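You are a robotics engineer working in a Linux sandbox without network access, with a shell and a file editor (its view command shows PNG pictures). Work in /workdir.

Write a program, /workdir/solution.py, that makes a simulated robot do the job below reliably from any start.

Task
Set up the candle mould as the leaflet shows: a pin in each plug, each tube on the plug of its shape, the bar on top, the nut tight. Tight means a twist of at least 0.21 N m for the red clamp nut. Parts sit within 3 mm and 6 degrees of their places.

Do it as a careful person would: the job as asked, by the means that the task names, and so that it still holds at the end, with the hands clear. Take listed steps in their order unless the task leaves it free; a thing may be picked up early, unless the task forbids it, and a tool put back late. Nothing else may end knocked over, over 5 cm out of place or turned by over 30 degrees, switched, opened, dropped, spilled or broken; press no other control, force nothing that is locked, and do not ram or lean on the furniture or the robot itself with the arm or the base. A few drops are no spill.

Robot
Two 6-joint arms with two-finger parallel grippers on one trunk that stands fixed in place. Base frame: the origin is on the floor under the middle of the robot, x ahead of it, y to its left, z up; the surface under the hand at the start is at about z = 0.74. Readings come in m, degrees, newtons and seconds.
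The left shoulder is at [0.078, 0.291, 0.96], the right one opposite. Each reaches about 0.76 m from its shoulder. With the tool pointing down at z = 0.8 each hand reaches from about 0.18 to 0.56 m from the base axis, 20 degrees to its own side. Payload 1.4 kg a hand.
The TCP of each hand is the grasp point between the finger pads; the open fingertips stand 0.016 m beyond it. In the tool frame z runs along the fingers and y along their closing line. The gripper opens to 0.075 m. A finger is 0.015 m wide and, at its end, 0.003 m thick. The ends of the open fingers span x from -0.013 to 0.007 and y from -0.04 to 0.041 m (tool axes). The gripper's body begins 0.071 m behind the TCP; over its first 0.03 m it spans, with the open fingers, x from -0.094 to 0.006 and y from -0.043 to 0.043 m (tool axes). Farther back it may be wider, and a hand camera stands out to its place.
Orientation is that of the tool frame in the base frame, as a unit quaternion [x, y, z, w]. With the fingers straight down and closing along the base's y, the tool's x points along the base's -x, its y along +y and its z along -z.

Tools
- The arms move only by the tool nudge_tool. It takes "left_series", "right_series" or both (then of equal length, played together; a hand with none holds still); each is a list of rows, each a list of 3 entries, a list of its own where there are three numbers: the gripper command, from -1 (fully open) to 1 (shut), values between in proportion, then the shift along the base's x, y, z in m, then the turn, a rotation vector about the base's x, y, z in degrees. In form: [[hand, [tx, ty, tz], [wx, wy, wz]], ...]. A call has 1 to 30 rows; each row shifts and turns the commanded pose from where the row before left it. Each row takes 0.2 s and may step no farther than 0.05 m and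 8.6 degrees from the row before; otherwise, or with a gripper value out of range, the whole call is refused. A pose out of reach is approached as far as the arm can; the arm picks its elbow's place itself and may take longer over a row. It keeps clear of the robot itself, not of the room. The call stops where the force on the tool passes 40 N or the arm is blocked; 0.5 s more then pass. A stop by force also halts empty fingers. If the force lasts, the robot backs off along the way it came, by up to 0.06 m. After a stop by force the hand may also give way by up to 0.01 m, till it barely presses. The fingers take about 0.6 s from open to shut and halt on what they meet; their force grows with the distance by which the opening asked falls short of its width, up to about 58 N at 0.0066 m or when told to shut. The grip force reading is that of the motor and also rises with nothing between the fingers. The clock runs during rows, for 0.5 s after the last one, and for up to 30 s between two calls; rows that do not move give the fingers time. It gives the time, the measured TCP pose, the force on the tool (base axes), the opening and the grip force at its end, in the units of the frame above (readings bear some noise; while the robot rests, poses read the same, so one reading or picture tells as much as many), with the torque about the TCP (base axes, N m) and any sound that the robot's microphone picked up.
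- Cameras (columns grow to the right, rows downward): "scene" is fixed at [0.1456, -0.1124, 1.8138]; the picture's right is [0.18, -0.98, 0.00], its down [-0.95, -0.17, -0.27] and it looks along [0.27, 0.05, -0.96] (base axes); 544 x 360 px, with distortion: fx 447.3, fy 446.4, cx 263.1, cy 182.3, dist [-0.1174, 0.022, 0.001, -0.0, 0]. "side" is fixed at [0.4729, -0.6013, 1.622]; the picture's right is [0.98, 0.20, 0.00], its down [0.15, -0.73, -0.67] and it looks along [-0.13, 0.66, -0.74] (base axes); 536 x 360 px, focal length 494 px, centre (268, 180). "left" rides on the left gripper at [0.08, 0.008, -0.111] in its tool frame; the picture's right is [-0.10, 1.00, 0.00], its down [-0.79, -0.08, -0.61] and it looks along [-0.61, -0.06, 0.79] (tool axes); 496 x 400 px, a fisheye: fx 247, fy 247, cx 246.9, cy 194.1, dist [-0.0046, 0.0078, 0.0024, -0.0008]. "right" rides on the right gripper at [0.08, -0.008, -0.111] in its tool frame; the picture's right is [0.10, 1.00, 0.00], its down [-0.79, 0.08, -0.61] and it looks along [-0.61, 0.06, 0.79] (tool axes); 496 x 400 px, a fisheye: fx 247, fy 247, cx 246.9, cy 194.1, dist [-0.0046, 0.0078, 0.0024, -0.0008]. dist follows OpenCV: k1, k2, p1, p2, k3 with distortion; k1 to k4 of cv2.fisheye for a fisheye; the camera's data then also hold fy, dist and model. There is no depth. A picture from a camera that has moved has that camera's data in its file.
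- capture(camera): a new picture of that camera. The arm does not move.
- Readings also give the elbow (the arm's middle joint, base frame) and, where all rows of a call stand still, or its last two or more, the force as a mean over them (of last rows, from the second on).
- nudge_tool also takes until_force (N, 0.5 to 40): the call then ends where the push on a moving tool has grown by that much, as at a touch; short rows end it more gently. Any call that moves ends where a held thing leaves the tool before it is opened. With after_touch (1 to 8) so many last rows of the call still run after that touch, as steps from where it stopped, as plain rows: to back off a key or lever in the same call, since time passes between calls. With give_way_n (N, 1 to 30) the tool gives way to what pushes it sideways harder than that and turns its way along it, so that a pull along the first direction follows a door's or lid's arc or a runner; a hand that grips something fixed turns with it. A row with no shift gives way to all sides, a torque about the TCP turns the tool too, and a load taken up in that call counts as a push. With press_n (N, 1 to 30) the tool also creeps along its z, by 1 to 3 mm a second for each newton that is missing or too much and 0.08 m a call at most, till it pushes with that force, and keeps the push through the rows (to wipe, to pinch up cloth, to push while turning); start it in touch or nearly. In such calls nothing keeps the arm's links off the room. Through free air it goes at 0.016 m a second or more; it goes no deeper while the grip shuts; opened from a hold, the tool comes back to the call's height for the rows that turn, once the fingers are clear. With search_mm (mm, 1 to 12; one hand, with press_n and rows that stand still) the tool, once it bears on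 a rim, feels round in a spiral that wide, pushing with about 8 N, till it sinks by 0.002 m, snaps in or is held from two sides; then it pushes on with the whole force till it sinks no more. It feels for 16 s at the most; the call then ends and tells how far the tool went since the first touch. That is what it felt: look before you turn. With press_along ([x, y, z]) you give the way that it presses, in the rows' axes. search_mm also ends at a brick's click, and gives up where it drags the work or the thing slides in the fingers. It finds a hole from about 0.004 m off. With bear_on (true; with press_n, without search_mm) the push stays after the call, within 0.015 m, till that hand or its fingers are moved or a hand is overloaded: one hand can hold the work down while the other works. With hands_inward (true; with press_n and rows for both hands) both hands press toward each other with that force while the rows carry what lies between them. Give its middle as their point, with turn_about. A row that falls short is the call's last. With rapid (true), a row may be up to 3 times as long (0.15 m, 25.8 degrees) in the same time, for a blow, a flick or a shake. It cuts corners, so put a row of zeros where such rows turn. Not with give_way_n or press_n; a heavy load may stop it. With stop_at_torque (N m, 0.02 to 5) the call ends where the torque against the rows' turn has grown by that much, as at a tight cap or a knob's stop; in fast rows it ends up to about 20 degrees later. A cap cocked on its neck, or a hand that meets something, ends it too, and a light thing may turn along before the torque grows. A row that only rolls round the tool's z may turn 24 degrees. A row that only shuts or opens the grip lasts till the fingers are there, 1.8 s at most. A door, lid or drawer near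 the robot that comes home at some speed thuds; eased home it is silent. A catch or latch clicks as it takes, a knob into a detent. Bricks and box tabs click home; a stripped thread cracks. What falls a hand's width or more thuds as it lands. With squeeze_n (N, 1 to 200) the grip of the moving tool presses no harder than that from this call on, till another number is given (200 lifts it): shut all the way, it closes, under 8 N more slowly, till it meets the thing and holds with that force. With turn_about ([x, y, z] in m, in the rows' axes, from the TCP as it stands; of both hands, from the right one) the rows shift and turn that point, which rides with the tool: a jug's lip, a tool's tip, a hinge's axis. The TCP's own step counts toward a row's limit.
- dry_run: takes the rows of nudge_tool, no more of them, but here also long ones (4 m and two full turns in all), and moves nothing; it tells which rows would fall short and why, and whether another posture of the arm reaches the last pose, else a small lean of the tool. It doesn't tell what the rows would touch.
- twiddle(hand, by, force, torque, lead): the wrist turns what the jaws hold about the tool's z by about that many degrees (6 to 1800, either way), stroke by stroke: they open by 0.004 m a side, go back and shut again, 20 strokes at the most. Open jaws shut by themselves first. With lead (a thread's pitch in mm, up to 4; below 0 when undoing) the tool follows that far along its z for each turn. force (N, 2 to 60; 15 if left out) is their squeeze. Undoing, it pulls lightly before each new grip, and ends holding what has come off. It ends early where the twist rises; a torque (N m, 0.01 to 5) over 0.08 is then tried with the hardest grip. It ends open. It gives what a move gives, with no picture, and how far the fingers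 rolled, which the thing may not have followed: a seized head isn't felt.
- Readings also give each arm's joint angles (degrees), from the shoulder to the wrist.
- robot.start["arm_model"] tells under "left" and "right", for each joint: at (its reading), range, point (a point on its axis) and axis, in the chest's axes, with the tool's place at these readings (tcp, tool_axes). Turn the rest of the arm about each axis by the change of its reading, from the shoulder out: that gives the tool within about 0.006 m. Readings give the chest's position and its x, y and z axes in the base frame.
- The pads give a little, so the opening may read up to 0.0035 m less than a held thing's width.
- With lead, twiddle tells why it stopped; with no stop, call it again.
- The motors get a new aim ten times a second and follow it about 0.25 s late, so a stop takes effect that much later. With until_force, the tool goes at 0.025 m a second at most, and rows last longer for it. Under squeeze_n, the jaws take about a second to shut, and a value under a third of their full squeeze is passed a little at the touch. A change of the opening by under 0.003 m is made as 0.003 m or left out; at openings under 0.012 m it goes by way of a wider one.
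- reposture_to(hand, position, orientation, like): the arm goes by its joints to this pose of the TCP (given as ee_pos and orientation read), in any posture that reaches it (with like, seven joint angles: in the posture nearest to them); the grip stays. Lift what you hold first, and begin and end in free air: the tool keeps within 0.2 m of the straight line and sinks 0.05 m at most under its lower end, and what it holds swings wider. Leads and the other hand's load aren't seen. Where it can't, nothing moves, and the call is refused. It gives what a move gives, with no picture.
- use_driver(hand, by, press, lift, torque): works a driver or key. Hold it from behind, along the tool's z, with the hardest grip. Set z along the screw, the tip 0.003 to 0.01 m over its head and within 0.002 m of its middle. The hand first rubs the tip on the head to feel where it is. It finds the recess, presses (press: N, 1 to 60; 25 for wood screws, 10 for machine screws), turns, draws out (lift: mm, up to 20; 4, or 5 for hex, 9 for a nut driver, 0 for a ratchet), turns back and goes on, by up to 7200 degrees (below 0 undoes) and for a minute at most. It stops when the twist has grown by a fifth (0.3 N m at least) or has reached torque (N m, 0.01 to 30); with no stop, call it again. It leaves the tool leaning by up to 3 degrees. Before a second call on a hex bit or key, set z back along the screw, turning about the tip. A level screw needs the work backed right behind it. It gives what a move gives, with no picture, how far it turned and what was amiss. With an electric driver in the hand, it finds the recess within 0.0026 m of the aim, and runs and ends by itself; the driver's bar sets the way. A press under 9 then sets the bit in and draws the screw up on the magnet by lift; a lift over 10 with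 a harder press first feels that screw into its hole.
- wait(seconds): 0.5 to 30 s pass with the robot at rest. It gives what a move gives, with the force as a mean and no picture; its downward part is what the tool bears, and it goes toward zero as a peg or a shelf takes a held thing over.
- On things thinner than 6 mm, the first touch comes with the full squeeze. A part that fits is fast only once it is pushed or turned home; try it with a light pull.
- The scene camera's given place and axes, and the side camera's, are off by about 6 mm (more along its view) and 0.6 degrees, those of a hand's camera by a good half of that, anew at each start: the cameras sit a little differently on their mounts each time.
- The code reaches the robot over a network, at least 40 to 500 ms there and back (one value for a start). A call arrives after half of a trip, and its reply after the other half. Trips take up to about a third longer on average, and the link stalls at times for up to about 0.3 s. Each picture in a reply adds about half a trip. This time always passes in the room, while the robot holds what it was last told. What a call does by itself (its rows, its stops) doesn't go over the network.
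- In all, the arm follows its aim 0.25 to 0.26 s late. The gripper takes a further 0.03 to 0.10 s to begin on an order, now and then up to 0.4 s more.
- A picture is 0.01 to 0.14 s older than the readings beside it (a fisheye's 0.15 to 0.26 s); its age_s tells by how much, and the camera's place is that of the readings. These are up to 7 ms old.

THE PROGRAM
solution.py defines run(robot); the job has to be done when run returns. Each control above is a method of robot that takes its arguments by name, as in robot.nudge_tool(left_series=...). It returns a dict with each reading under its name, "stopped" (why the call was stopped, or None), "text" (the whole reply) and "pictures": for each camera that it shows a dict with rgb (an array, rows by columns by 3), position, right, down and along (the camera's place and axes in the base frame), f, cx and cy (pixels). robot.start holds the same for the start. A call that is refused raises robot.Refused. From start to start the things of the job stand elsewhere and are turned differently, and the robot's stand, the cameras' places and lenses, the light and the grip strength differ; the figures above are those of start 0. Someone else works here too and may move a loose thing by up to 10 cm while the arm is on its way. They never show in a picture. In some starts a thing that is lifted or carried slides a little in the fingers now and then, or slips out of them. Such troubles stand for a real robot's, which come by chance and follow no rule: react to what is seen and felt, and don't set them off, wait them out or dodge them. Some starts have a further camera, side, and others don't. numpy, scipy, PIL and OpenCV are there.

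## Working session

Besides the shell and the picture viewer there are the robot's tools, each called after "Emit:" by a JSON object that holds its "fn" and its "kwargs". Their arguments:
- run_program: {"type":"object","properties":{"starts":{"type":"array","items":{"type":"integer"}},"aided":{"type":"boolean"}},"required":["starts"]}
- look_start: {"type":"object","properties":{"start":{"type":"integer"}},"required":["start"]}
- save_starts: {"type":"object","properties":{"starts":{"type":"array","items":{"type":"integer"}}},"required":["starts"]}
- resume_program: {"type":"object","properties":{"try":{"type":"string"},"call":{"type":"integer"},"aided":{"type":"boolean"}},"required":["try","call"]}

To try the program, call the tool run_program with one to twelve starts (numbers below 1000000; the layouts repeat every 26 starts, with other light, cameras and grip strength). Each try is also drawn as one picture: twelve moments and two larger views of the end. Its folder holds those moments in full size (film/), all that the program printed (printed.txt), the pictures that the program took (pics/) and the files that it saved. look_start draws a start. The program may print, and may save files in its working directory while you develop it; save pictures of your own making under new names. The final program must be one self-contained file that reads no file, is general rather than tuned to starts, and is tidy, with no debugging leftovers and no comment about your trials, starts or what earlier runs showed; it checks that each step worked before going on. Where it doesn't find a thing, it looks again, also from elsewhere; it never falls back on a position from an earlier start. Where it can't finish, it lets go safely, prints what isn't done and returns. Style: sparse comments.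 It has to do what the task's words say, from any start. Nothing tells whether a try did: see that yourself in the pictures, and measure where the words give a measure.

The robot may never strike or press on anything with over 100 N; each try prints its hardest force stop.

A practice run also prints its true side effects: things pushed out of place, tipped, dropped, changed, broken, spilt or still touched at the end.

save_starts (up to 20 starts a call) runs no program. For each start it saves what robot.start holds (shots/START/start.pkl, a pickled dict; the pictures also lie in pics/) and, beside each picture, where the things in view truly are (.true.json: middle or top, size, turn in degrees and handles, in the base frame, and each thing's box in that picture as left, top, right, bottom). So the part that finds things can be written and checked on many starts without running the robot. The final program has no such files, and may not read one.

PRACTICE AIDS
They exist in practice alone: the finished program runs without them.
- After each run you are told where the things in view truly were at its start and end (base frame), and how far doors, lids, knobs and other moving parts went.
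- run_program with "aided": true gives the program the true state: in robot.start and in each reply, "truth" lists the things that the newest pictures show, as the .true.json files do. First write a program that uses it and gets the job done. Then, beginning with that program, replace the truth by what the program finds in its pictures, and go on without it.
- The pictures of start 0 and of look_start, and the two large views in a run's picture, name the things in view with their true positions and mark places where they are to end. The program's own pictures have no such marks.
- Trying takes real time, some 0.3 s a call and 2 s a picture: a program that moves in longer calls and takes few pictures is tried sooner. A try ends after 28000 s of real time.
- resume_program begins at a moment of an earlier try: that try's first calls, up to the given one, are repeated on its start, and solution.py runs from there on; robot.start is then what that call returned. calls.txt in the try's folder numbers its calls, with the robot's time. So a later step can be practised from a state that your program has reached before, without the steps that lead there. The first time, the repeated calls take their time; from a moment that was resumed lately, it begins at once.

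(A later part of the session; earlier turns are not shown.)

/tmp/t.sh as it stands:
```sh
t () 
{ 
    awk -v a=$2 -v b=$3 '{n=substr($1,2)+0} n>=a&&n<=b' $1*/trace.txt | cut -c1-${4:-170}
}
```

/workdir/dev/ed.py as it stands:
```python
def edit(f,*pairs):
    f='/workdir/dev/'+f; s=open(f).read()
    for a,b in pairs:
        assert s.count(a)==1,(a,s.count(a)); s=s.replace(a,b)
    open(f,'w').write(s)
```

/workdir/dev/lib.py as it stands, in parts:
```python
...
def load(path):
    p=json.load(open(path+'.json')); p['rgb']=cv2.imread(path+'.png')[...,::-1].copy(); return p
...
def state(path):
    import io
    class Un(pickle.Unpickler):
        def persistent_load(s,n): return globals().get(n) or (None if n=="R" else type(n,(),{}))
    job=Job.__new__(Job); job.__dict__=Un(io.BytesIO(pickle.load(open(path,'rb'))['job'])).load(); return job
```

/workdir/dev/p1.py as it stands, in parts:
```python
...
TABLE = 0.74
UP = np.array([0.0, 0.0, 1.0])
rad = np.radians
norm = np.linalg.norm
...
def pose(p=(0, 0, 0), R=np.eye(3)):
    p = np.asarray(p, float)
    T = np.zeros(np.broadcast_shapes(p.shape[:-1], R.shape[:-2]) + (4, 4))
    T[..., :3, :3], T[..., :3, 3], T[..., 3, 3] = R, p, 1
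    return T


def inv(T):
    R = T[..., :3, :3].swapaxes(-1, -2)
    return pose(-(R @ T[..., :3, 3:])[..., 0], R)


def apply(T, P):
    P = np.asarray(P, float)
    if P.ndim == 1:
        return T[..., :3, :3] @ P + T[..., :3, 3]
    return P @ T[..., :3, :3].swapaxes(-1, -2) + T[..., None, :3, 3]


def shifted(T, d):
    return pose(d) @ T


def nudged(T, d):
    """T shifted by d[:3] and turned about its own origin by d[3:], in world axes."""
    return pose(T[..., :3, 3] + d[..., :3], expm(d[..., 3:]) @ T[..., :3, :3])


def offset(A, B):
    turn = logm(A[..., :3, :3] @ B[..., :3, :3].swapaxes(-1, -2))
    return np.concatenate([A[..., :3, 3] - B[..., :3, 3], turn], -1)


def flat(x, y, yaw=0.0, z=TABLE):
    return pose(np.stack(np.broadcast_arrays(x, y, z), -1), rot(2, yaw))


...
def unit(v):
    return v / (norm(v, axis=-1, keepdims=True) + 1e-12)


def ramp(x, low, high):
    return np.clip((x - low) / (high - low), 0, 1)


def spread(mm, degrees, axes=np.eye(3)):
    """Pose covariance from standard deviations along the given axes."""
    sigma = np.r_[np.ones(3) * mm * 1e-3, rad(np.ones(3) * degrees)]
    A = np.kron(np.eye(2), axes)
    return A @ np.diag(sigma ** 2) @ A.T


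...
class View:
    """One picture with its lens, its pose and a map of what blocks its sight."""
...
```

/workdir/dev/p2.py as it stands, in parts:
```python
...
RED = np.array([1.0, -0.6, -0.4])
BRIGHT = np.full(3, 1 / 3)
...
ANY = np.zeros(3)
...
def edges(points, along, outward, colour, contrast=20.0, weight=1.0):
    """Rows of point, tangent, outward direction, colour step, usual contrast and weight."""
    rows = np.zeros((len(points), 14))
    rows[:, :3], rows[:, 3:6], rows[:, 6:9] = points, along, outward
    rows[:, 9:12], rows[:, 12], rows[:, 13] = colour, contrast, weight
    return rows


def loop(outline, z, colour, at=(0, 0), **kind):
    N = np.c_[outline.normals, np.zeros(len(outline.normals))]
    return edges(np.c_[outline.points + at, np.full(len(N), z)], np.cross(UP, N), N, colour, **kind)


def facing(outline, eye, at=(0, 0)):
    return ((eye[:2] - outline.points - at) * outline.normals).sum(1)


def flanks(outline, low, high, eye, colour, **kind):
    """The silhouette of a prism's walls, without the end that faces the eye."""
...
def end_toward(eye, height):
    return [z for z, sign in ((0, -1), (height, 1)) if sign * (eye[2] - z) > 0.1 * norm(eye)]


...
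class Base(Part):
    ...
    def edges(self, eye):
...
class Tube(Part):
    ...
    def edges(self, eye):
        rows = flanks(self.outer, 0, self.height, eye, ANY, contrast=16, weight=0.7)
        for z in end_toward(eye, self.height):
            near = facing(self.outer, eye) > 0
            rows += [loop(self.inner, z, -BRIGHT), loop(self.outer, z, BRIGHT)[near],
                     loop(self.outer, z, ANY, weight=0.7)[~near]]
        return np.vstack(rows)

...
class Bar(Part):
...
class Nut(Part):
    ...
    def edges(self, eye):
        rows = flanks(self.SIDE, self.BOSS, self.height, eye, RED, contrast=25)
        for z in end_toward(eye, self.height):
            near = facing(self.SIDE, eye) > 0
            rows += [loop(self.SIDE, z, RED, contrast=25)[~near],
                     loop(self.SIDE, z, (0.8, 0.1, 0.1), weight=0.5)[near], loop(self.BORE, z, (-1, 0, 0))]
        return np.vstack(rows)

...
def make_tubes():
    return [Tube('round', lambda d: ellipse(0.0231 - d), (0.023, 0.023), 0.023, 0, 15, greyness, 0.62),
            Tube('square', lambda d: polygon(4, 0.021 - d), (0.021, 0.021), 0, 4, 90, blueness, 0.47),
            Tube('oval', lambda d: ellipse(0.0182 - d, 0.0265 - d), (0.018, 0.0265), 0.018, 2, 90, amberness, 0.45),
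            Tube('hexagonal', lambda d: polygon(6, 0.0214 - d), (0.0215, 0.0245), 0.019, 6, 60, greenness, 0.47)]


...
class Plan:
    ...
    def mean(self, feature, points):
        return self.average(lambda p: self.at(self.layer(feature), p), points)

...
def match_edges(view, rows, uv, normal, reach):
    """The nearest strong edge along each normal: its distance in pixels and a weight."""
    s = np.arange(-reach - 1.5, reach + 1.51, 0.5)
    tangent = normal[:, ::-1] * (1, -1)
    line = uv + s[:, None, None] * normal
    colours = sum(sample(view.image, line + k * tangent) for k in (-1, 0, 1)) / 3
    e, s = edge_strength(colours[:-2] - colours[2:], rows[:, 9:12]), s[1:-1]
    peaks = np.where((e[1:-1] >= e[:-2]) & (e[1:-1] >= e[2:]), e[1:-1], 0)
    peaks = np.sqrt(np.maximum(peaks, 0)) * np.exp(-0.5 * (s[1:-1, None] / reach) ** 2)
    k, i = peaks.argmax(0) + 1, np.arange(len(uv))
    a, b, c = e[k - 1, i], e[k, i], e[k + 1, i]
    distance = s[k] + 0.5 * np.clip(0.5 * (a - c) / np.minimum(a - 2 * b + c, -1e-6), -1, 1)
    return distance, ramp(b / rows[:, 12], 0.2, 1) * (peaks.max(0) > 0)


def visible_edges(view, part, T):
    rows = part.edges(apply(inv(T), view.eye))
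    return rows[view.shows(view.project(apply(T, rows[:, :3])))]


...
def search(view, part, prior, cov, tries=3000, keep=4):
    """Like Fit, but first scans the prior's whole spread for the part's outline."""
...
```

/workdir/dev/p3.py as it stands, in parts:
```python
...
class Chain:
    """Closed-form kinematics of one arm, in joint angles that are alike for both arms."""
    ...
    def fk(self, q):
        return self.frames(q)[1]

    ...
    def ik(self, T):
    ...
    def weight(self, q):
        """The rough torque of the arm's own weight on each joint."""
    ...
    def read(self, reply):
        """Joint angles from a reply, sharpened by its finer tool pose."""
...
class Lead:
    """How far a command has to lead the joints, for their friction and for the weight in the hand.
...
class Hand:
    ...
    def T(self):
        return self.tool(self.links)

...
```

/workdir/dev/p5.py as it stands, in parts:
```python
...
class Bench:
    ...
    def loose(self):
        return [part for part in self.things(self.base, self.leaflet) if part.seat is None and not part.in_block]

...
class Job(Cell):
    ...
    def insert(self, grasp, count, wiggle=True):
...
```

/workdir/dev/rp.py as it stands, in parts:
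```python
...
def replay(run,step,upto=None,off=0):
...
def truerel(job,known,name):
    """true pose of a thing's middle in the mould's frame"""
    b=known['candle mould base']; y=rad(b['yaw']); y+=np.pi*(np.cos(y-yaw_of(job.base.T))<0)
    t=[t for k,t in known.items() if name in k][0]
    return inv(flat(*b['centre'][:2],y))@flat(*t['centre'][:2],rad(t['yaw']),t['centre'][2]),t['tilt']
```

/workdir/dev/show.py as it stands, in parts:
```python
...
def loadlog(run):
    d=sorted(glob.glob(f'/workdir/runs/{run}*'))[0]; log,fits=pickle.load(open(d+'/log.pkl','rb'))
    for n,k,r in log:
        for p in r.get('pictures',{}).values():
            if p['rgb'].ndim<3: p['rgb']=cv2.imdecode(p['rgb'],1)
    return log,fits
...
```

```bash
cd /workdir/runs; . /tmp/t.sh; t 022_start5 436 447; echo; t 022_start8 670 680; echo; t 022_start10 42 53; echo; t 022_start10 255 265; echo; t 022_start9 208 218; echo; t 022_start19 38 49
```

```text
[436 963s]     fit pin block q 0.85 sup 75 [ 0.1 -0.  -0.2 -0.1  0.  -0. ]
[436 963s]     fit nut q 0.59 sup 30 [-0.1  0.  -0.1  0.   0.   0.1]
[438 974s]   travel left [ 0.8 -1.   0.5  0.1  0.1 -0.2]
[439 975s]   gap 48.0 -> 48.4 force 0.1
[440 981s]   travel right [-1.7 -0.5 -0.8  0.   0.2 -0.1]
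[441 981s]     fit nut q 0.51 sup 26 [-1.5  0.1 -1.5 -0.   0.1  0.2]
[442 984s]    line True [ 0.2 -0.3  0.1 -0.   0.1 -0. ]
[443 984s]     fit nut q 0.33 sup 17 [ 0.1  0.3 -1.1 -0.   0.1  0.2]
[443 984s]     fit nut q 0.33 sup 17 [ 1.9  0.7 -0.9 -0.   0.1  0.2]
[443 984s]     fit nut q 0.13 sup 7 [-4.3 -2.6 -0.4 -0.  -0.  -0. ]
[443 984s]     fit nut q 0.07 sup 4 [ 4.7  3.6  0.6 -0.   0.   0. ]
[443 984s] grasp nut cost 4.4 right tilt 30 pinch [ 0.   0.  10.7] 
[444 987s]    line True [ 0.2 -0.2  0.4 -0.1  0.   0.1]
[445 987s]     fit nut q 0.23 sup 12 [-0.6  0.1 -1.1 -0.   0.   0.1]
[445 987s]     fit nut q 0.22 sup 11 [ 2.3  0.5 -0.7 -0.   0.   0.1]
[445 987s]     fit nut q 0.11 sup 5 [-2.   1.5 -0.8  0.   0.   0. ]
[445 987s]     fit nut q 0.15 sup 7 [-2.1 -2.7  0.4 -0.  -0.  -0. ]
[445 987s] ! trouble the nut is not where it was
[446 994s]    line True [ 0.8 -0.3 -1.1 -0.2  0.   0.2]

[671 1391s]   travel left [ 1.6  2.5  1.9  0.8 -0.5 -0.2]
[672 1392s]   gap 48.0 -> 47.5 force 0.0
[673 1398s]   travel right [-0.1 -0.1  0.3 -0.1 -0.   0.1]
[674 1398s]     fit nut q 0.76 sup 38 [-2.9 -0.6 -0.6 -0.  -0.   0.3]
[675 1401s]    line True [ 0.1  0.2  0.1 -0.  -0.   0.1]
[676 1401s]     fit nut q 0.54 sup 27 [ 0.4  0.1 -0.1 -0.   0.  -0.3]
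[676 1401s] grasp nut cost 3.4 right tilt 25 pinch [ 0.   0.  10.5] 
[677 1404s]    line True [ 0.2  0.2  0.7  0.  -0.1  0.1]
[678 1404s]     fit nut q 0.31 sup 16 [-0.4 -0.1 -0.3 -0.   0.  -0.1]
[678 1404s]     fit nut q 0.31 sup 16 [-0.1  0.3 -0.3 -0.   0.  -0.1]
[678 1404s]     fit nut q 0.15 sup 8 [ 0.3  7.3 -1.3 -0.1  0.  -0.1]
[678 1404s]     fit nut q 0.12 sup 6 [ 0.4 -8.3  1.2  0.   0.  -0. ]
[678 1404s] ! trouble the nut is not where it was
[679 1410s]    line True [-1.  -0.2 -2.  -0.1  0.3 -0. ]
[680 1410s]     fit pin block q 0.80 sup 71 [-0.1 -0.1 -0.1  0.  -0.  -0.2]
[680 1410s]     fit nut q 0.72 sup 36 [ 2.2  0.4 -0.  -0.   0.   0.1]

[42 125s]    line True [-1.2 -1.8 -4.4 -0.4  0.3  0.1]
[43 125s]     fit nut q 0.32 sup 16 [-1.9  0.3 -0.2  0.  -0.1 -0. ]
[43 125s]     fit nut q 0.33 sup 17 [-0.3  0.5  0.   0.  -0.1 -0. ]
[43 125s]     fit nut q 0.01 sup 1 [ 5.8 -1.1  0.9  0.   0.   0. ]
[43 125s]     fit nut q 0.06 sup 3 [-1.7  0.4  0.1  0.  -0.   0. ]
[44 127s]    line True [ 0.5  0.1 -3.8 -0.1  0.  -0.2]
[45 129s]    line True [-2.4 -0.8 -4.7 -0.5  0.6  0.1]
[46 131s]    line True [-2.5 -1.9 -5.4 -0.3  0.6 -0.1]
[47 133s]    line True [-0.6  1.1  5.6  0.1 -0.   0.3]
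[47 133s] grasp nut cost 3.9 right tilt 35 pinch [ 0.   0.  10.9] rough
[48 136s]    line True [-1.4 -2.  -3.1 -0.4  0.4 -0.3]
[49 138s]    line True [ 2.6  3.3  2.9  0.7 -0.8  0.4]
[50 140s]    line True [ 0.9  0.3  0.8  0.2 -0.2 -0.2]
[51 140s]     fit nut q 0.25 sup 13 [-0.8 -1.4 -0.7  0.  -0.   0. ]
[51 140s]     fit nut q 0.24 sup 12 [ 1.9  0.  -0.3 -0.   0.   0. ]
[51 140s]     fit nut q 0.03 sup 1 [ 3.6  2.3  1.1 -0.   0.  -0. ]
[51 140s]     fit nut q 0.06 sup 3 [ 3.4 -1.7  0.4  0.   0.  -0. ]
[51 140s] ! trouble the nut is not where it was
[52 147s]    line True [-20.2 -11.3 -10.    0.2  -0.3  -0.1]
[53 147s]     fit pin block q 0.86 sup 39 [-0.3  0.2 -0.1 -0.   0.  -0.2]
[53 147s]     fit round tube q 0.62 sup 56 [-0.  -0.1 -0.1  0.1 -0.   0. ]
[53 147s]     fit square tube q 0.67 sup 60 [0.  0.1 0.  0.1 0.1 0.2]
[53 147s]     fit oval tube q 0.68 sup 62 [-2.  -1.5 -0.3  0.1  0.  -0.5]
[53 147s]     fit hexagonal tube q 0.72 sup 58 [-0.1 -0.  -0.   0.1 -0.  -1.5]

[256 609s]   travel right [-0.6  1.4  0.1 -0.2 -0.   0. ]
[257 609s]     fit nut q 0.74 sup 24 [-0.6  2.1  1.2 -0.  -0.1  0.3]
[257 609s]     fit round tube q 0.48 sup 32 [ 2.3  5.   0.6 -0.1  0.3 -0.1]
[257 609s]     fit round tube q 0.48 sup 31 [-0.9 -0.1  0.  -0.1  0.3 -0.2]
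[257 609s]     fit round tube q 0.11 sup 8 [-2.7  0.1 -0.3  0.  -0.   0.2]
[257 609s]     fit round tube q 0.14 sup 13 [-2.5 -1.3 -0.9  0.1 -0.  -0.4]
[257 609s]     fit oval tube q 0.43 sup 38 [ 0.6  3.3  1.2  0.3  0.  -0.3]
[257 609s]     fit oval tube q 0.42 sup 38 [-0.5 -1.   1.1  0.3  0.  -1.2]
[257 609s]     fit hexagonal tube q 0.44 sup 25 [ 0.8  5.6  1.2 -0.   0.1  0.9]
[257 609s]     fit hexagonal tube q 0.43 sup 24 [ 1.6 -4.3  0.6  0.   0.1 -3. ]
[257 609s]     fit hexagonal tube q 0.09 sup 6 [ 2.8 -1.1  0.3  0.   0.   3.5]
[257 609s]     fit hexagonal tube q 0.09 sup 5 [ 1.2 -2.5 -0.3  0.1  0.   1. ]
[258 612s]    line True [-1.3 -1.3 -1.5 -0.4  0.2  0.2]
[259 612s]     fit nut q 0.70 sup 31 [-0.9 -0.3  2.   0.  -0.1  0.5]
[259 612s]     fit round tube q 0.44 sup 28 [ 0.4 -0.1 -0.1 -0.2  0.3 -0.3]
[259 612s]     fit round tube q 0.45 sup 28 [-0.5  0.5 -0.2 -0.2  0.3 -0.4]
[259 612s]     fit round tube q 0.07 sup 6 [-2.5 -5.1 -0.9  0.  -0.2 -0.1]
[259 612s]     fit round tube q 0.11 sup 4 [-4.3 -6.7 -0.5  0.1 -0.   0. ]
[259 612s]     fit oval tube q 0.40 sup 36 [ 0.2 -0.1  1.   0.1  0.2  0.1]
[259 612s]     fit oval tube q 0.40 sup 35 [-1.  -1.3  1.   0.1  0.2 -0.9]
[259 612s]     fit oval tube q 0.03 sup 2 [ 2.4  0.8  0.  -0.   0.   2.6]
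[259 612s]     fit hexagonal tube q 0.43 sup 21 [0.5 0.1 1.2 0.  0.1 0.8]
[259 612s]     fit hexagonal tube q 0.04 sup 2 [-2.   0.7 -0.1 -0.  -0.1 -0.5]
[259 612s]     fit hexagonal tube q 0.41 sup 20 [11.3  4.   2.  -0.   0.1  8.9]
[260 615s]    line True [-0.7 -1.2 -2.4 -0.5  0.3  0.1]
[261 617s]    line True [-0.2  0.1 -1.6 -0.2 -0.2 -0.1]
[261 617s] grasp oval tube cost 2.5 right tilt 35 pinch [ 0.  0. 45.] 
[262 620s]    line True [-1.  -0.4 -0.  -0.   0.3  0. ]
[263 620s]     fit oval tube q 0.33 sup 30 [-1.2 -2.3  1.7 -0.1  0.3  6.2]
[263 620s]     fit oval tube q 0.32 sup 29 [ 0.  -2.   0.  -0.2  0.3  0.5]
[263 620s]     fit oval tube q 0.13 sup 10 [ 7.  -3.5  0.6 -0.   0.1 -1.8]
[263 620s]     fit oval tube q 0.18 sup 16 [-6.2 11.7  0.5  0.   0.1 -0.3]
[263 620s] ! trouble the oval tube is not between the fingers
[264 626s]    line True [-1.1  0.2 -2.2 -0.2  0.4  0.1]
[265 626s]     fit pin block q 0.87 sup 64 [-0.1 -0.1 -0.1 -0.   0.   0.1]
[265 626s]     fit bar q 0.94 sup 105 [-0.  -0.   0.1  0.  -0.  -0. ]
[265 626s]     fit nut q 0.90 sup 45 [ 1.5 -1.7 -0.1  0.  -0.   0.1]

[209 477s]   travel right [-0.3 -1.4 -1.5 -0.4  0.2  0. ]
[210 477s]     fit hexagonal tube q 0.49 sup 37 [-1.5  3.7  2.9  0.3 -0.1  1.3]
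[210 477s]     fit hexagonal tube q 0.49 sup 37 [-2.6 -2.2  2.8  0.3 -0.1 -3.5]
[210 477s]     fit hexagonal tube q 0.14 sup 11 [ 2.9  9.2 -0.3  0.1  0.2 -2. ]
[211 479s]    line True [-0.6 -1.6 -1.7 -0.5  0.2 -0.3]
[212 479s]     fit hexagonal tube q 0.50 sup 38 [-0.2  0.1  3.4  0.3 -0.1 -0.5]
[213 482s]    line True [ 1.5  2.   3.1  0.5 -0.1 -0.2]
[214 484s]    line True [ 0.2 -0.4 -0.5  0.  -0.   0. ]
[214 484s] grasp hexagonal tube cost 1.9 right tilt 35 pinch [ 0.  0. 45.] 
[215 486s]    line True [-0.5 -0.9 -0.3 -0.4  0.  -0.1]
[216 486s]     fit hexagonal tube q 0.48 sup 36 [-0.1 -0.3  3.8  0.2  0.3 -1.1]
[216 486s]     fit hexagonal tube q 0.27 sup 22 [-1.1 -1.5  0.4  0.2  0.1 -2.4]
[216 486s]     fit hexagonal tube q 0.09 sup 6 [-3.9  4.8  0.1 -0.  -0.   5.6]
[216 486s]     fit hexagonal tube q 0.09 sup 6 [ 2.3  0.1  1.8  0.1 -0.  -0.9]
[216 486s] ! trouble the hexagonal tube is not between the fingers
[217 492s]    line True [ 0.1 -0.2 -2.2 -0.3 -0.  -0.1]
[218 492s]     fit pin block q 0.75 sup 66 [ 0.1 -0.  -0.1 -0.1 -0.1 -0. ]
[218 492s]     fit bar q 0.94 sup 105 [-0.1 -0.  -0.1  0.   0.   0.1]
[218 492s]     fit nut q 0.84 sup 42 [ 0.  -0.  -0.1 -0.   0.   0. ]
[218 492s]     fit hexagonal tube q 0.61 sup 50 [ -9.2 -14.8   0.    0.2  -0.  -12.4]

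[39 114s]   travel left [-1.6 -1.  -4.6 -0.1  0.2 -0.1]
[40 114s]     fit square tube q 0.61 sup 57 [-0.4 -0.4 -3.2  0.   0.1  0.2]
[40 114s]     fit hexagonal tube q 0.52 sup 33 [-2.1 -1.3 -2.9 -0.1  0.1 -1.7]
[41 116s]    line True [-1.1 -1.  -0.3 -0.2 -0.1  0. ]
[42 116s]     fit square tube q 0.79 sup 27 [-0.7  0.4 -3.3  0.   0.   0.1]
[42 116s]     fit hexagonal tube q 0.63 sup 19 [-0.3  0.2  1.7 -0.1  0.  -0.1]
[42 116s] grasp square tube cost 6.7 left tilt 60 pinch [ 0.  0. 60.] rough
[43 118s]    line True [-2.3  2.1 -5.5  0.4  0.6  0.4]
[44 120s]    line True [ 3.  -2.1  6.4 -0.1 -1.   0.1]
[45 122s]    line True [-2.6  0.5 -5.6  0.3  0.8 -0.2]
[46 124s]    line True [ 2.7 -2.1  7.1 -0.2 -0.6  0.1]
[47 124s]     fit square tube q 0.85 sup 39 [ 0.1 -0.  -4.   0.   0.  -0.5]
[47 124s] ! trouble the square tube is not between the fingers
[48 129s]    line True [-6.   1.6  9.8 -0.4 -0.8  0.1]
[49 129s]     fit pin block q 0.68 sup 50 [ 0.2 -0.1 -0.2  0.   0.   0.1]
[49 129s]     fit nut q 0.63 sup 32 [ 0.2 -0.2 -0.  -0.  -0.   0.1]
[49 129s]     fit oval tube q 0.70 sup 63 [-0.1  0.  -0.1 -0.   0.  -0.2]
[49 129s]     fit hexagonal tube q 0.78 sup 63 [ 2.3  0.9  0.1  0.1 -0.   1. ]
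```

```bash
cd /workdir/dev; python3 show.py 022_start5 441 443 445 -p nut -z 3 -w 120 -n 3; cp /tmp/a.png /tmp/a1.png; python3 show.py 022_start10 43 51 263 -z 1.2 -n 3; cp /tmp/a.png /tmp/a2.png; python3 show.py 022_start9 210 212 216 -z 1.2 -n 3; cp /tmp/a.png /tmp/a3.png
```

```text
(no output)
```

View /tmp/a1.png

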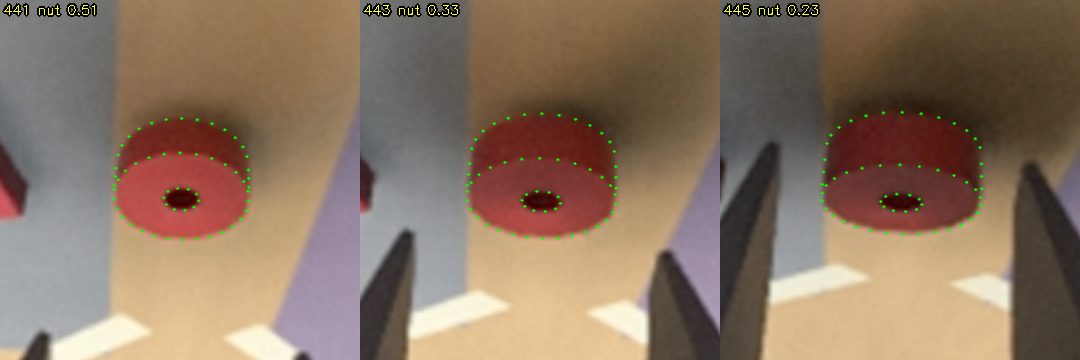

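View /tmp/a2.png

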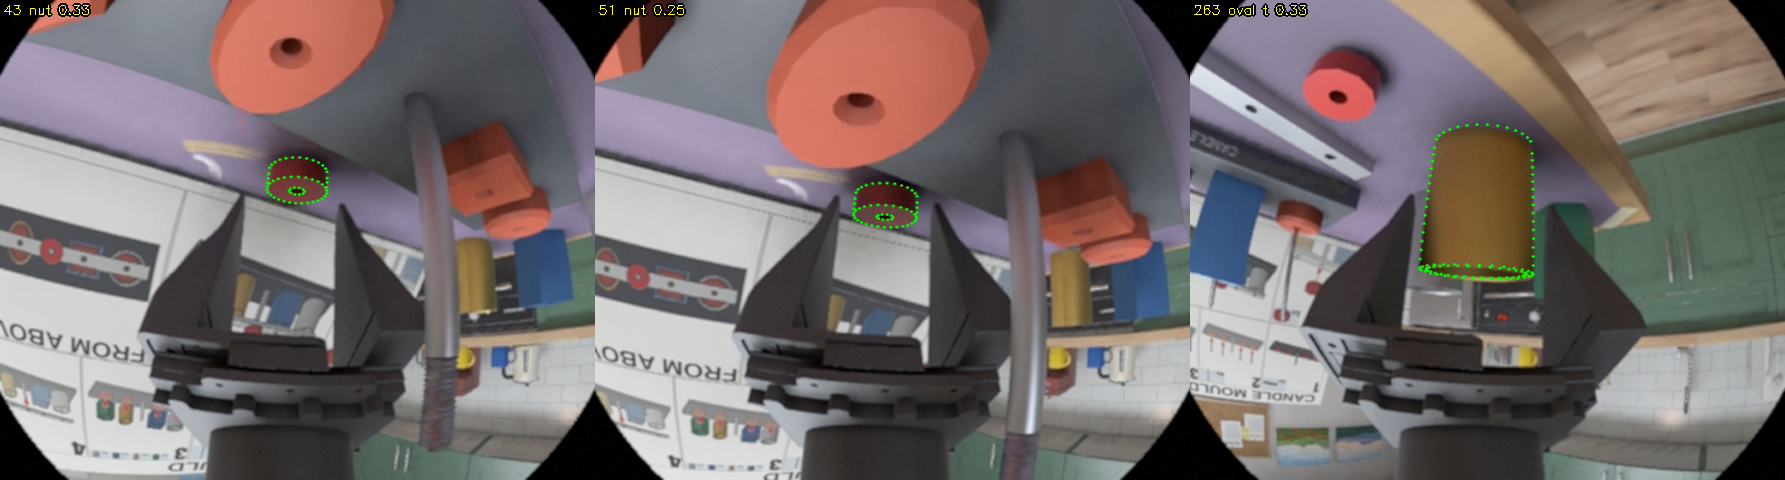

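View /tmp/a3.png

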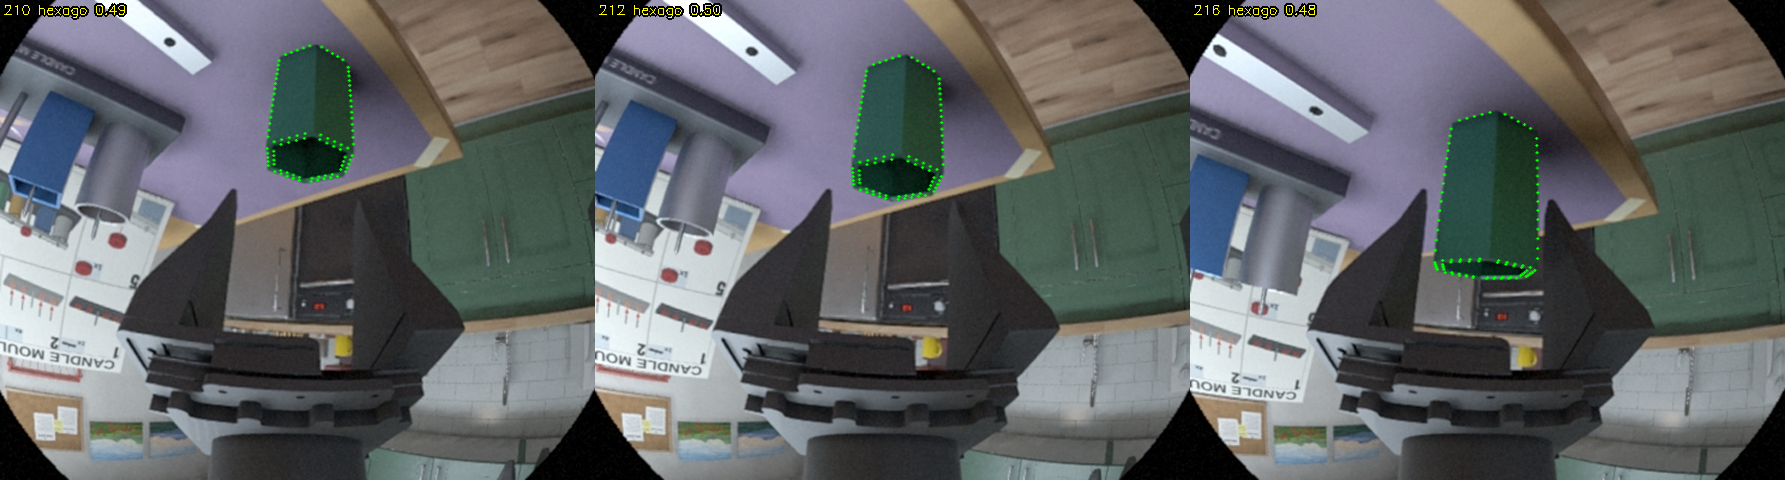

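```bash
cd /workdir/dev; cat rp.py; cat b2.py | head -40; cat > /tmp/q.py <<'E'
import sys; sys.path.insert(0,'/workdir/dev')
from show import *
np.set_printoptions(precision=2,suppress=True,linewidth=200)
for run,side,a,b in (('022_start19','left',38,48),('022_start10','right',39,52)):
    log,_=loadlog(run); ch=Chain(log[0][2],side); aim=ch.fk(ch.read(log[0][2])); ql=None
    for i,(n,k,r) in enumerate(log[:b+1]):
        if n=='nudge_tool' and side+'_series' in k:
            for row in k[side+'_series']: aim=nudged(aim,np.r_[row[1],rad(row[2])])
            q=ch.read(r)
            if r['stopped'] or 'out of reach' in r['text']: aim=ch.fk(q); print('reset',i)
            if i>=a: print(i,len(k[side+'_series']),'q',np.degrees(q).round(0),'moved',np.degrees(q-ql),'lead',np.degrees(ch.ik(aim)-q),'F',r[side+'_ft_force'])
            ql=q
    print(np.degrees(Lead.IDLE+Lead.PER_TORQUE*np.abs(ch.weight(q))))
E
python3 /tmp/q.py
```

```text
"""replay: hand views with the hand's estimated pose and the truth"""
from show import *
import re
def replay(run,step,upto=None,off=0):
    d=sorted(glob.glob(f'/workdir/runs/{run}*'))[0]; log,_=pickle.load(open(d+'/log.pkl','rb'))
    job=state(f'{d}/state{step}.pkl'); n0=pickle.load(open(f'{d}/state{step}.pkl','rb'))['n']
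    n1=pickle.load(open(f'{d}/state{upto}.pkl','rb'))['n'] if upto and os.path.exists(f'{d}/state{upto}.pkl') else len(log)+off-1
    known={}
    for c in range(n0+1,n1+1):
        n,k,r=log[c-off]
        for t in r.get('truth',[]): known[t['name']]=t
        if n=='nudge_tool':
            for h in job.hands:
                if h.side+'_series' in k: h.take(r)
        if n=='capture' and k['camera']!='scene':
            h=[h for h in job.hands if h.side==k['camera']][0]; p=dict(r['pictures'][h.side]); p['rgb']=cv2.imdecode(p['rgb'],1)
            class Rb:
                def capture(s,camera): return dict(pictures={camera:p})
            h.robot=Rb(); yield c,job,h,h.look(),dict(known,all=r.get('truth',[]))
def truerel(job,known,name):
    """true pose of a thing's middle in the mould's frame"""
    b=known['candle mould base']; y=rad(b['yaw']); y+=np.pi*(np.cos(y-yaw_of(job.base.T))<0)
    t=[t for k,t in known.items() if name in k][0]
    return inv(flat(*b['centre'][:2],y))@flat(*t['centre'][:2],rad(t['yaw']),t['centre'][2]),t['tilt']
from lib import *
D=pickle.load(open('/tmp/bars.pkl','rb'))
for d in D:
    v=View.__new__(View); v.__dict__=d['v']; v.image=v.image.astype(np.float32); v.blocked=v.blocked.astype(np.float32); d['v']=v
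def resid(v,rows,T,reach=2.5):
    rows=rows[v.shows(v.project(apply(T,rows[:,:3])))] if len(rows) else rows
    if not len(rows): return np.zeros(0)
    P,uv,n=edge_geometry(v,rows,T); dist,w=match_edges(v,rows,uv,n,reach)
    px=((v.project(P+1e-4*rows[:,6:9]@T[:3,:3].T)-uv)*n).sum(1)/.1
    return (dist/px)[w>.6]
if __name__=='__main__':
  for r1,r2 in ((.0037,.0047),):
    Bar.HOLES=[(x,ellipse(r1 if x else r2,n=16)) for x in Base.SEATS+(0,)]; bar=Bar()
    for d in D[::2]:
        v=d['v']; T0=d['base']@d['rel']@pose(-UP*.005); f=search(v,bar,T0,spread(3,1),600,2)
        print(d['s'],d['c'],'q%.2f'%f.quality,'face %.2f'%np.median(resid(v,loop(bar.FACE,.01,BRIGHT),f.T)),['%.2f'%np.mean(resid(v,loop(h,.01,-BRIGHT,(x,0)),f.T)) for x,h in Bar.HOLES],np.sqrt(np.diag(f.cov)[:3])*1e3)
38 30 q [-16.  73.  16.  32.  -9.  -7.] moved [-64.83  84.46 -78.31 -40.14  -8.83  -4.2 ] lead [-0.22  0.01  1.03 -2.11 -0.42 -0.27] F [-2.1, 0.7, 1.1]
39 11 q [-18.  71.  40.   8.  -9.  -7.] moved [ -1.95  -2.27  24.15 -23.53  -0.31  -0.17] lead [-0.17 -0.75 -0.63  0.3  -0.38 -0.21] F [9.2, -2.5, -1.1]
41 7 q [-18.  73.  41.   5.  -9.  -7.] moved [-0.09  1.65  1.51 -3.19 -0.31 -0.23] lead [-0.17  1.41 -0.49  0.07 -0.32 -0.14] F [1.2, -0.2, 0.8]
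43 9 q [-18.  76.  43.   1. -10.  -7.] moved [ 0.26  3.1   1.2  -3.51 -0.37  0.2 ] lead [ 0.23  0.9  -0.14 -0.57  0.03  0.37] F [-3.9, 1.5, 2.3]
44 6 q [-18.  76.  41.   1.  -9.  -7.] moved [-0.3  -0.08 -1.56 -0.15  0.2   0.03] lead [ 0.02 -0.98  0.3  -0.47  0.65  0.34] F [6.4, -2.0, -2.5]
45 6 q [-18.  76.  42.   2.  -9.  -7.] moved [0.34 0.19 1.27 0.47 0.49 0.15] lead [0.22 0.69 0.18 0.4  0.16 0.18] F [1.5, -1.5, 0.1]
46 6 q [-18.  76.  41.   2.  -9.  -7.] moved [-0.28 -0.18 -1.81  0.37 -0.47 -0.38] lead [-0.   -1.02  0.84 -1.33 -0.18 -0.18] F [-4.1, 0.5, 0.3]
48 22 q [-18.  69.  22.  27.  -9.  -7.] moved [ -0.04  -6.81 -18.97  24.94  -0.02  -0.19] lead [-0.21  3.67 -7.85  4.21 -0.33 -0.15] F [2.1, -0.4, -0.6]
[0.25 0.94 0.57 0.83 0.38 0.34]
39 11 q [31. 73. 32. 38.  1. -1.] moved [  3.59   5.91  12.2  -17.59   0.08   0.15] lead [ 0.04  0.33  0.68 -0.69  0.   -0.36] F [0.8, 0.7, 0.8]
41 7 q [30. 75. 35. 33.  1. -2.] moved [-0.59  1.31  3.88 -5.15 -0.71 -0.86] lead [-0.16  0.02  1.16 -1.06 -0.09 -0.38] F [1.9, 1.3, 0.4]
42 6 q [30. 74. 37. 32.  1. -2.] moved [-0.02 -0.92  1.32 -0.85  0.43 -0.28] lead [-0.18 -0.95 -0.21 -0.21  0.24 -0.1 ] F [3.5, 1.2, -1.7]
44 6 q [30. 73. 38. 32.  1. -1.] moved [ 0.42 -0.39  0.8  -0.72  0.23  0.58] lead [ 0.15 -1.51  0.93 -0.43  0.09  0.22] F [3.2, 1.5, -1.1]
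45 6 q [30. 73. 38. 32.  1. -2.] moved [ 0.08 -0.13  0.19  0.7  -0.26 -0.34] lead [ 0.12 -1.37  0.72  0.05 -0.41 -0.25] F [3.0, 1.9, -1.5]
46 6 q [30. 73. 39. 32.  1. -1.] moved [-0.23 -0.44  1.09 -0.78 -0.05  0.28] lead [-0.15 -0.95 -0.34 -0.36 -0.35  0.29] F [-1.9, -1.0, -1.4]
47 6 q [30. 72. 38. 33.  1. -2.] moved [ 0.22 -0.55 -1.2   0.97 -0.24 -0.29] lead [ 0.09 -0.37 -0.22 -0.13 -0.12 -0.24] F [-3.0, -1.9, -0.5]
48 9 q [30. 75. 40. 29.  1. -1.] moved [-0.19  2.42  2.14 -3.86  0.61  0.37] lead [-0.18  0.74  0.19 -0.67  0.04  0.21] F [-5.6, -3.1, 2.7]
49 6 q [30. 74. 39. 28.  1. -2.] moved [ 0.19 -0.35 -0.34 -1.02 -0.72 -0.4 ] lead [ 0.09 -0.68 -0.44  0.32  0.   -0.21] F [6.9, 4.1, -1.0]
50 6 q [30. 74. 39. 28.  1. -1.] moved [-0.2   0.12  0.11  0.71  0.41  0.4 ] lead [-0.15  0.9  -0.53  0.82  0.33  0.2 ] F [-7.0, -3.1, 0.9]
52 28 q [30. 65. 18. 58.  1. -1.] moved [  0.09  -9.02 -21.33  29.86   0.09   0.11] lead [ 0.12  0.38 -2.92  2.32  0.22  0.24] F [2.9, 1.1, -1.7]
[0.25 0.9  0.52 0.63 0.37 0.34]
```

```bash
cd /workdir/dev; cat > /tmp/q.py <<'E'
import sys,re; sys.path.insert(0,'/workdir/dev')
from lib import *
np.set_printoptions(precision=2,suppress=True,linewidth=200)
rows=[]
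for d in sorted(glob.glob('/workdir/runs/022*')):
    log,_=pickle.load(open(d+'/log.pkl','rb')); L=open(d+'/trace.txt').read().split('\n')
    for l,nx in zip(L,L[1:]):
        if '   line True' in l and 'push to' not in nx:
            i=int(l[1:].split()[0]); n,k,r=log[i]; side='left' if 'left_series' in k else 'right'
            ch=Chain(log[0][2],side); q=ch.read(r); e=np.array(list(map(float,re.findall(r'-?\d+\.?\d*',l.split('True')[1]))))
            rows.append((np.degrees(q[2]-ch.bend),len(k[side+'_series']),*e))
A=np.array(rows); print(np.degrees(ch.bend))
for lo,hi in ((0,25),(25,35),(35,45),(45,60),(60,80),(80,140)):
    for nm,m in (('short',A[:,1]<=6),('long',A[:,1]>6)):
        B=A[m&(A[:,0]>=lo)&(A[:,0]<hi)]
        if len(B): print(lo,hi,nm,len(B),'med',np.median(np.abs(B[:,2:5]),0),'p90',np.percentile(np.abs(B[:,2:5]),90,0),'mean',B[:,2:5].mean(0))
E
python3 /tmp/q.py
```

```text
13.754973047493065
0 25 short 13 med [0.8 0.8 2.7] p90 [2.26 1.1  4.68] mean [-0.65 -0.09 -2.03]
0 25 long 34 med [0.9  0.85 2.4 ] p90 [8.29 2.28 7.38] mean [-2.09 -0.28 -1.12]
25 35 short 104 med [0.8 0.6 1.5] p90 [1.8  1.57 3.4 ] mean [-0.02  0.01 -0.39]
25 35 long 156 med [0.6 0.4 1.3] p90 [1.5  1.   3.45] mean [-0.02 -0.03 -0.68]
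35 45 short 227 med [0.7 0.5 1. ] p90 [2.08 1.6  3.4 ] mean [-0.02  0.02 -0.43]
35 45 long 239 med [0.6 0.5 1. ] p90 [1.4  1.2  2.82] mean [-0.01 -0.04 -0.72]
45 60 short 353 med [0.8 0.5 1.1] p90 [2.1 1.4 2.7] mean [-0.21  0.09 -0.69]
45 60 long 289 med [0.6 0.4 1.1] p90 [1.7 1.1 2.7] mean [-0.09  0.03 -0.97]
60 80 short 184 med [0.8 0.4 1.2] p90 [1.87 1.17 2.3 ] mean [-0.33  0.   -0.82]
60 80 long 207 med [0.5 0.5 1.1] p90 [1.44 1.2  2.7 ] mean [-0.38  0.07 -0.78]
80 140 short 117 med [0.9 0.5 1. ] p90 [1.74 1.3  1.94] mean [-0.47  0.18 -0.86]
80 140 long 321 med [0.7 0.4 0.9] p90 [1.3 1.1 2.1] mean [-0.45  0.01 -0.84]
```

```bash
cd /workdir/dev; cat > v1.py <<'E'
"""collect close hand views of loose parts"""
from rp import *
out=[]; rnd=np.random.default_rng(0)
for d in sorted(glob.glob('/workdir/runs/022*')):
    run=os.path.basename(d); steps=sorted(int(re.findall(r'state(\d+)',f)[0]) for f in glob.glob(d+'/state*.pkl'))
    seen={}
    for c,job,h,v,known in replay(run,1):
        if 'candle mould base' not in known: continue
        for t in known['all']:
            part=[p for p in job.tubes+[job.nut,job.bar] if p.name.split()[0] in t['name'] and ('tube' in t['name'])==isinstance(p,Tube)]
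            if not part or t['tilt']>1: continue
            part=part[0]
            if abs(t['centre'][2]-TABLE-part.height/2)>.0015: continue
            rel,_=truerel(job,known,t['name']); T=job.base.T@rel@pose(-UP*part.height/2)
            dist=norm(apply(T,UP*part.height/2)-h.T[:3,3])
            if dist<.12 and seen.get(part.name,0)<8 and h.gap>part.half.min()*2+.004:
                seen[part.name]=seen.get(part.name,0)+1
                out.append(dict(run=run,c=c,name=part.name,T=T,dist=dist,others=[x['centre'] for x in known['all']],v=dict(v.__dict__,image=v.image.clip(0,255).round().astype(np.uint8),blocked=v.blocked.astype(np.uint8))))
    print(run,len(out),flush=True)
pickle.dump(out,open('/tmp/loose.pkl','wb'))
E
time python3 v1.py; python3 - <<'E'
import pickle
l,_=pickle.load(open('/workdir/runs/022_start3/log.pkl','rb'))
print(l[1][2]['truth'])
E
```

```text
022_start10 36
022_start13 63
022_start18 91
022_start19 121
022_start2 147
022_start3 166
022_start4 197
022_start5 227
022_start6 258
022_start7 280
022_start8 315
022_start9 332
[{'name': 'wick pin', 'centre': [0.44, -0.191, 0.793], 'size': [0.004, 0.004, 0.09], 'yaw': -96.0, 'tilt': 2, 'foot_top_z': [0.748, 0.838]}, {'name': 'wick pin', 'centre': [0.476, -0.195, 0.793], 'size': [0.004, 0.004, 0.09], 'yaw': -96.0, 'tilt': 2, 'foot_top_z': [0.748, 0.838]}, {'name': 'wick pin', 'centre': [0.512, -0.198, 0.793], 'size': [0.004, 0.004, 0.09], 'yaw': -96.0, 'tilt': 2, 'foot_top_z': [0.748, 0.838]}, {'name': 'wick pin', 'centre': [0.548, -0.202, 0.793], 'size': [0.004, 0.004, 0.09], 'yaw': -96.0, 'tilt': 2, 'foot_top_z': [0.748, 0.838]}, {'name': 'round mould tube', 'centre': [0.472, 0.197, 0.775], 'size': [0.046, 0.046, 0.07], 'yaw': -5.0, 'tilt': 0, 'foot_top_z': [0.74, 0.81]}, {'name': 'square mould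 tube', 'centre': [0.542, 0.207, 0.775], 'size': [0.042, 0.042, 0.07], 'yaw': -42.0, 'tilt': 0, 'foot_top_z': [0.74, 0.81]}, {'name': 'oval mould tube', 'centre': [0.619, 0.004, 0.775], 'size': [0.036, 0.053, 0.07], 'yaw': 122.0, 'tilt': 0, 'foot_top_z': [0.74, 0.81]}, {'name': 'hexagonal mould tube', 'centre': [0.384, 0.259, 0.775], 'size': [0.043, 0.05, 0.07], 'yaw': -27.0, 'tilt': 0, 'foot_top_z': [0.74, 0.81]}, {'name': 'wick bar', 'centre': [0.374, -0.087, 0.745], 'size': [0.256, 0.018, 0.01], 'yaw': -98.0, 'tilt': 0, 'foot_top_z': [0.74, 0.75]}, {'name': 'red clamp nut', 'centre': [0.477, -0.28, 0.747], 'size': [0.032, 0.032, 0.015], 'yaw': -178.0, 'tilt': 0, 'foot_top_z': [0.74, 0.755]}, {'name': 'orange ring tile', 'centre': [0.399, -0.477, 0.754], 'size': [0.054, 0.038, 0.028], 'yaw': -82.0, 'tilt': 0, 'foot_top_z': [0.74, 0.768]}, {'name': 'indigo ring tile', 'centre': [0.399, -0.565, 0.754], 'size': [0.054, 0.038, 0.028], 'yaw': -82.0, 'tilt': 0, 'foot_top_z': [0.74, 0.768]}, {'name': 'green ring tile', 'centre': [0.399, -0.389, 0.754], 'size': [0.054, 0.038, 0.028], 'yaw': -98.0, 'tilt': 0, 'foot_top_z': [0.74, 0.768]}, {'name': 'yellow ring tile', 'centre': [0.473, -0.477, 0.754], 'size': [0.054, 0.038, 0.028], 'yaw': -98.0, 'tilt': 0, 'foot_top_z': [0.74, 0.768]}, {'name': 'magenta ring tile', 'centre': [0.473, -0.565, 0.754], 'size': [0.054, 0.038, 0.028], 'yaw': -98.0, 'tilt': 0, 'foot_top_z': [0.74, 0.768]}, {'name': 'teal ring tile', 'centre': [0.473, -0.389, 0.754], 'size': [0.054, 0.038, 0.028], 'yaw': -86.0, 'tilt': 0, 'foot_top_z': [0.74, 0.768]}]
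real	0m16.536s
user	0m15.815s
sys	0m0.859s
```

```bash
cd /workdir/dev; cat > v2.py <<'E'
from lib import *
D=pickle.load(open('/tmp/loose.pkl','rb'))
parts={p.name:p for p in make_tubes()+[Nut(),Bar()]}
cov=spread((3,3,1),(.3,.3,4)); res={}
rnd=np.random.default_rng(0)
for d in D:
    p=parts[d['name']]
    if sys.argv[1:] and not any(a in p.name for a in sys.argv[1:]): continue
    v=View.__new__(View); v.__dict__=dict(d['v']); v.image=v.image.astype(np.float32); v.blocked=v.blocked.astype(np.float32)
    if len(visible_edges(v,p,d['T']))<.3*len(p.edges(apply(inv(d['T']),v.eye))): continue
    f=search(v,p,d['T'],cov,600,2); qa=[]
    for k in range(2):
        for _ in range(50):
            a=rnd.uniform(0,6.3); T=shifted(d['T'],rnd.uniform(.04,.09)*np.array([np.cos(a),np.sin(a),0]))@flat(0,0,rnd.uniform(0,6),0)
            if min(norm(np.array(o[:2])-T[:2,3]) for o in d['others'])>.045 and len(visible_edges(v,p,T))>.55*len(p.edges(apply(inv(T),v.eye))):
                qa.append(search(v,p,T,cov,600,2).quality); break
    res.setdefault(p.name,[]).append((f.quality,qa,d['run'],d['c'],offset(f.T,d['T'])))
for n,r in res.items():
    q=np.array([x[0] for x in r]); a=np.concatenate([x[1] for x in r]); e=np.array([x[4] for x in r])
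    print('%-15s n %d present'%(n,len(q)),np.percentile(q,[0,5,20,50]).round(2),'absent',np.percentile(a,[50,80,95,100]).round(2),'err',(np.percentile(np.abs(e[:,:3]),[50,95],0)*1e3).round(1).ravel(),'yaw',np.degrees(np.percentile(np.abs(e[:,5]),[50,95])).round(1),[(x[2][4:],x[3]) for x in sorted(r,key=lambda x:x[0])[:2]])
E
time python3 v2.py
```

```text
nut             n 49 present [0.04 0.08 0.32 0.55] absent [0.02 0.06 0.12 0.21] err [1.  1.2 0.6 1.9 2.7 2.3] yaw [0.1 0.9] [('start4', 43), ('start7', 199)]
bar             n 50 present [0.51 0.57 0.81 0.84] absent [0.07 0.12 0.15 0.2 ] err [0.7 1.9 0.4 1.4 3.2 2.2] yaw [0.2 0.5] [('start19', 432), ('start19', 434)]
square tube     n 52 present [0.07 0.47 0.56 0.6 ] absent [0.12 0.2  0.32 0.4 ] err [0.6 1.3 0.8 2.1 3.1 3.4] yaw [0.4 0.8] [('start4', 211), ('start4', 89)]
oval tube       n 54 present [0.29 0.38 0.49 0.6 ] absent [0.11 0.17 0.27 0.36] err [0.8 1.1 0.9 2.8 2.7 2.7] yaw [0.7 2.7] [('start4', 43), ('start10', 263)]
round tube      n 54 present [0.08 0.36 0.47 0.52] absent [0.1  0.16 0.26 0.4 ] err [1.  1.3 0.6 2.2 3.7 1.8] yaw [0.7 3.7] [('start10', 276), ('start10', 263)]
hexagonal tube  n 71 present [0.41 0.49 0.52 0.61] absent [0.11 0.17 0.28 0.65] err [0.9 1.8 0.8 3.1 4.  3.4] yaw [0.5 3.4] [('start9', 233), ('start6', 196)]
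real	0m47.527s
user	0m43.864s
sys	0m3.429s
```

```bash
cd /workdir/dev; cp p2.py old/p2_b.py; python3 - <<'E'
from ed import edit
edit('p2.py',
("""        rows = flanks(self.SIDE, self.BOSS, self.height, eye, RED, contrast=25)
        for z in end_toward(eye, self.height):
            near = facing(self.SIDE, eye) > 0
            rows += [loop(self.SIDE, z, RED, contrast=25)[~near],
                     loop(self.SIDE, z, (0.8, 0.1, 0.1), weight=0.5)[near], loop(self.BORE, z, (-1, 0, 0))]""",
"""        rows = flanks(self.SIDE, self.BOSS, self.height, eye, ANY, contrast=16)
        for z in end_toward(eye, self.height):
            near = facing(self.SIDE, eye) > 0
            rows += [loop(self.SIDE, z, ANY)[~near], loop(self.BORE, z, (-1, 0, 0)),
                     loop(self.SIDE, z, (0.8, 0.1, 0.1), weight=0.5)[near]]"""))
E
python3 v2.py nut
python3 - <<'E'
from ed import edit
edit('p2.py',
("""            near = facing(self.outer, eye) > 0
            rows += [loop(self.inner, z, -BRIGHT), loop(self.outer, z, BRIGHT)[near],
                     loop(self.outer, z, ANY, weight=0.7)[~near]]""",
"""            near, open_view = facing(self.outer, eye) > 0, ramp(abs(unit(eye - z * UP)[2]), 0.05, 0.7)
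            rows += [loop(self.inner, z, -BRIGHT, weight=open_view), loop(self.outer, z, BRIGHT, weight=open_view)[near],
                     loop(self.outer, z, ANY, weight=0.7)[~near]]"""))
E
python3 v2.py tube
python3 - <<'E'
from ed import edit
edit('p2.py',
("""    return distance, ramp(b / rows[:, 12], 0.2, 1) * (peaks.max(0) > 0)""",
"""    light = np.clip(colours.mean((0, 2)) / 110, 0.5, 1)
    return distance, ramp(b / rows[:, 12] / light, 0.2, 1) * (peaks.max(0) > 0)"""))
E
python3 v2.py
```

```text
nut             n 49 present [0.05 0.13 0.55 0.63] absent [0.08 0.15 0.21 0.26] err [0.8 1.1 0.6 2.  2.6 2.5] yaw [0.2 1.5] [('start4', 43), ('start4', 41)]
square tube     n 52 present [0.07 0.48 0.55 0.63] absent [0.14 0.24 0.37 0.55] err [0.6 1.3 0.8 2.1 3.1 3.4] yaw [0.4 0.8] [('start4', 211), ('start4', 89)]
oval tube       n 54 present [0.29 0.38 0.48 0.62] absent [0.12 0.17 0.27 0.71] err [0.7 1.2 0.9 2.7 2.7 2.2] yaw [0.6 2.1] [('start4', 43), ('start8', 147)]
round tube      n 54 present [0.24 0.31 0.47 0.51] absent [0.1  0.2  0.3  0.41] err [0.9 1.4 0.5 2.2 3.7 1.5] yaw [0.8 3.4] [('start10', 263), ('start10', 276)]
hexagonal tube  n 71 present [0.4  0.47 0.53 0.62] absent [0.11 0.21 0.28 0.67] err [0.9 1.8 0.9 3.1 4.  3.6] yaw [0.4 3.4] [('start6', 196), ('start13', 213)]
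nut             n 49 present [0.12 0.19 0.7  0.76] absent [0.08 0.16 0.23 0.35] err [0.8 1.1 0.7 2.  2.5 2.5] yaw [0.2 1.5] [('start7', 199), ('start4', 43)]
bar             n 50 present [0.54 0.61 0.82 0.84] absent [0.09 0.13 0.17 0.23] err [0.7 1.9 0.4 1.4 3.2 2.2] yaw [0.2 0.5] [('start19', 300), ('start19', 434)]
square tube     n 52 present [0.08 0.51 0.61 0.7 ] absent [0.15 0.25 0.36 0.43] err [0.6 1.3 0.9 2.2 3.1 3.4] yaw [0.4 0.9] [('start4', 211), ('start4', 89)]
oval tube       n 54 present [0.35 0.47 0.57 0.66] absent [0.13 0.21 0.32 0.43] err [0.8 1.1 0.9 2.7 2.7 2.2] yaw [0.6 1.9] [('start8', 147), ('start8', 143)]
round tube      n 54 present [0.28 0.34 0.49 0.56] absent [0.12 0.18 0.3  0.45] err [0.9 1.3 0.6 2.2 3.7 1.5] yaw [1.  3.5] [('start10', 263), ('start10', 276)]
hexagonal tube  n 71 present [0.44 0.55 0.63 0.7 ] absent [0.14 0.23 0.33 0.8 ] err [1.  1.7 0.9 3.2 3.4 3.6] yaw [0.4 4. ] [('start6', 196), ('start13', 213)]
```

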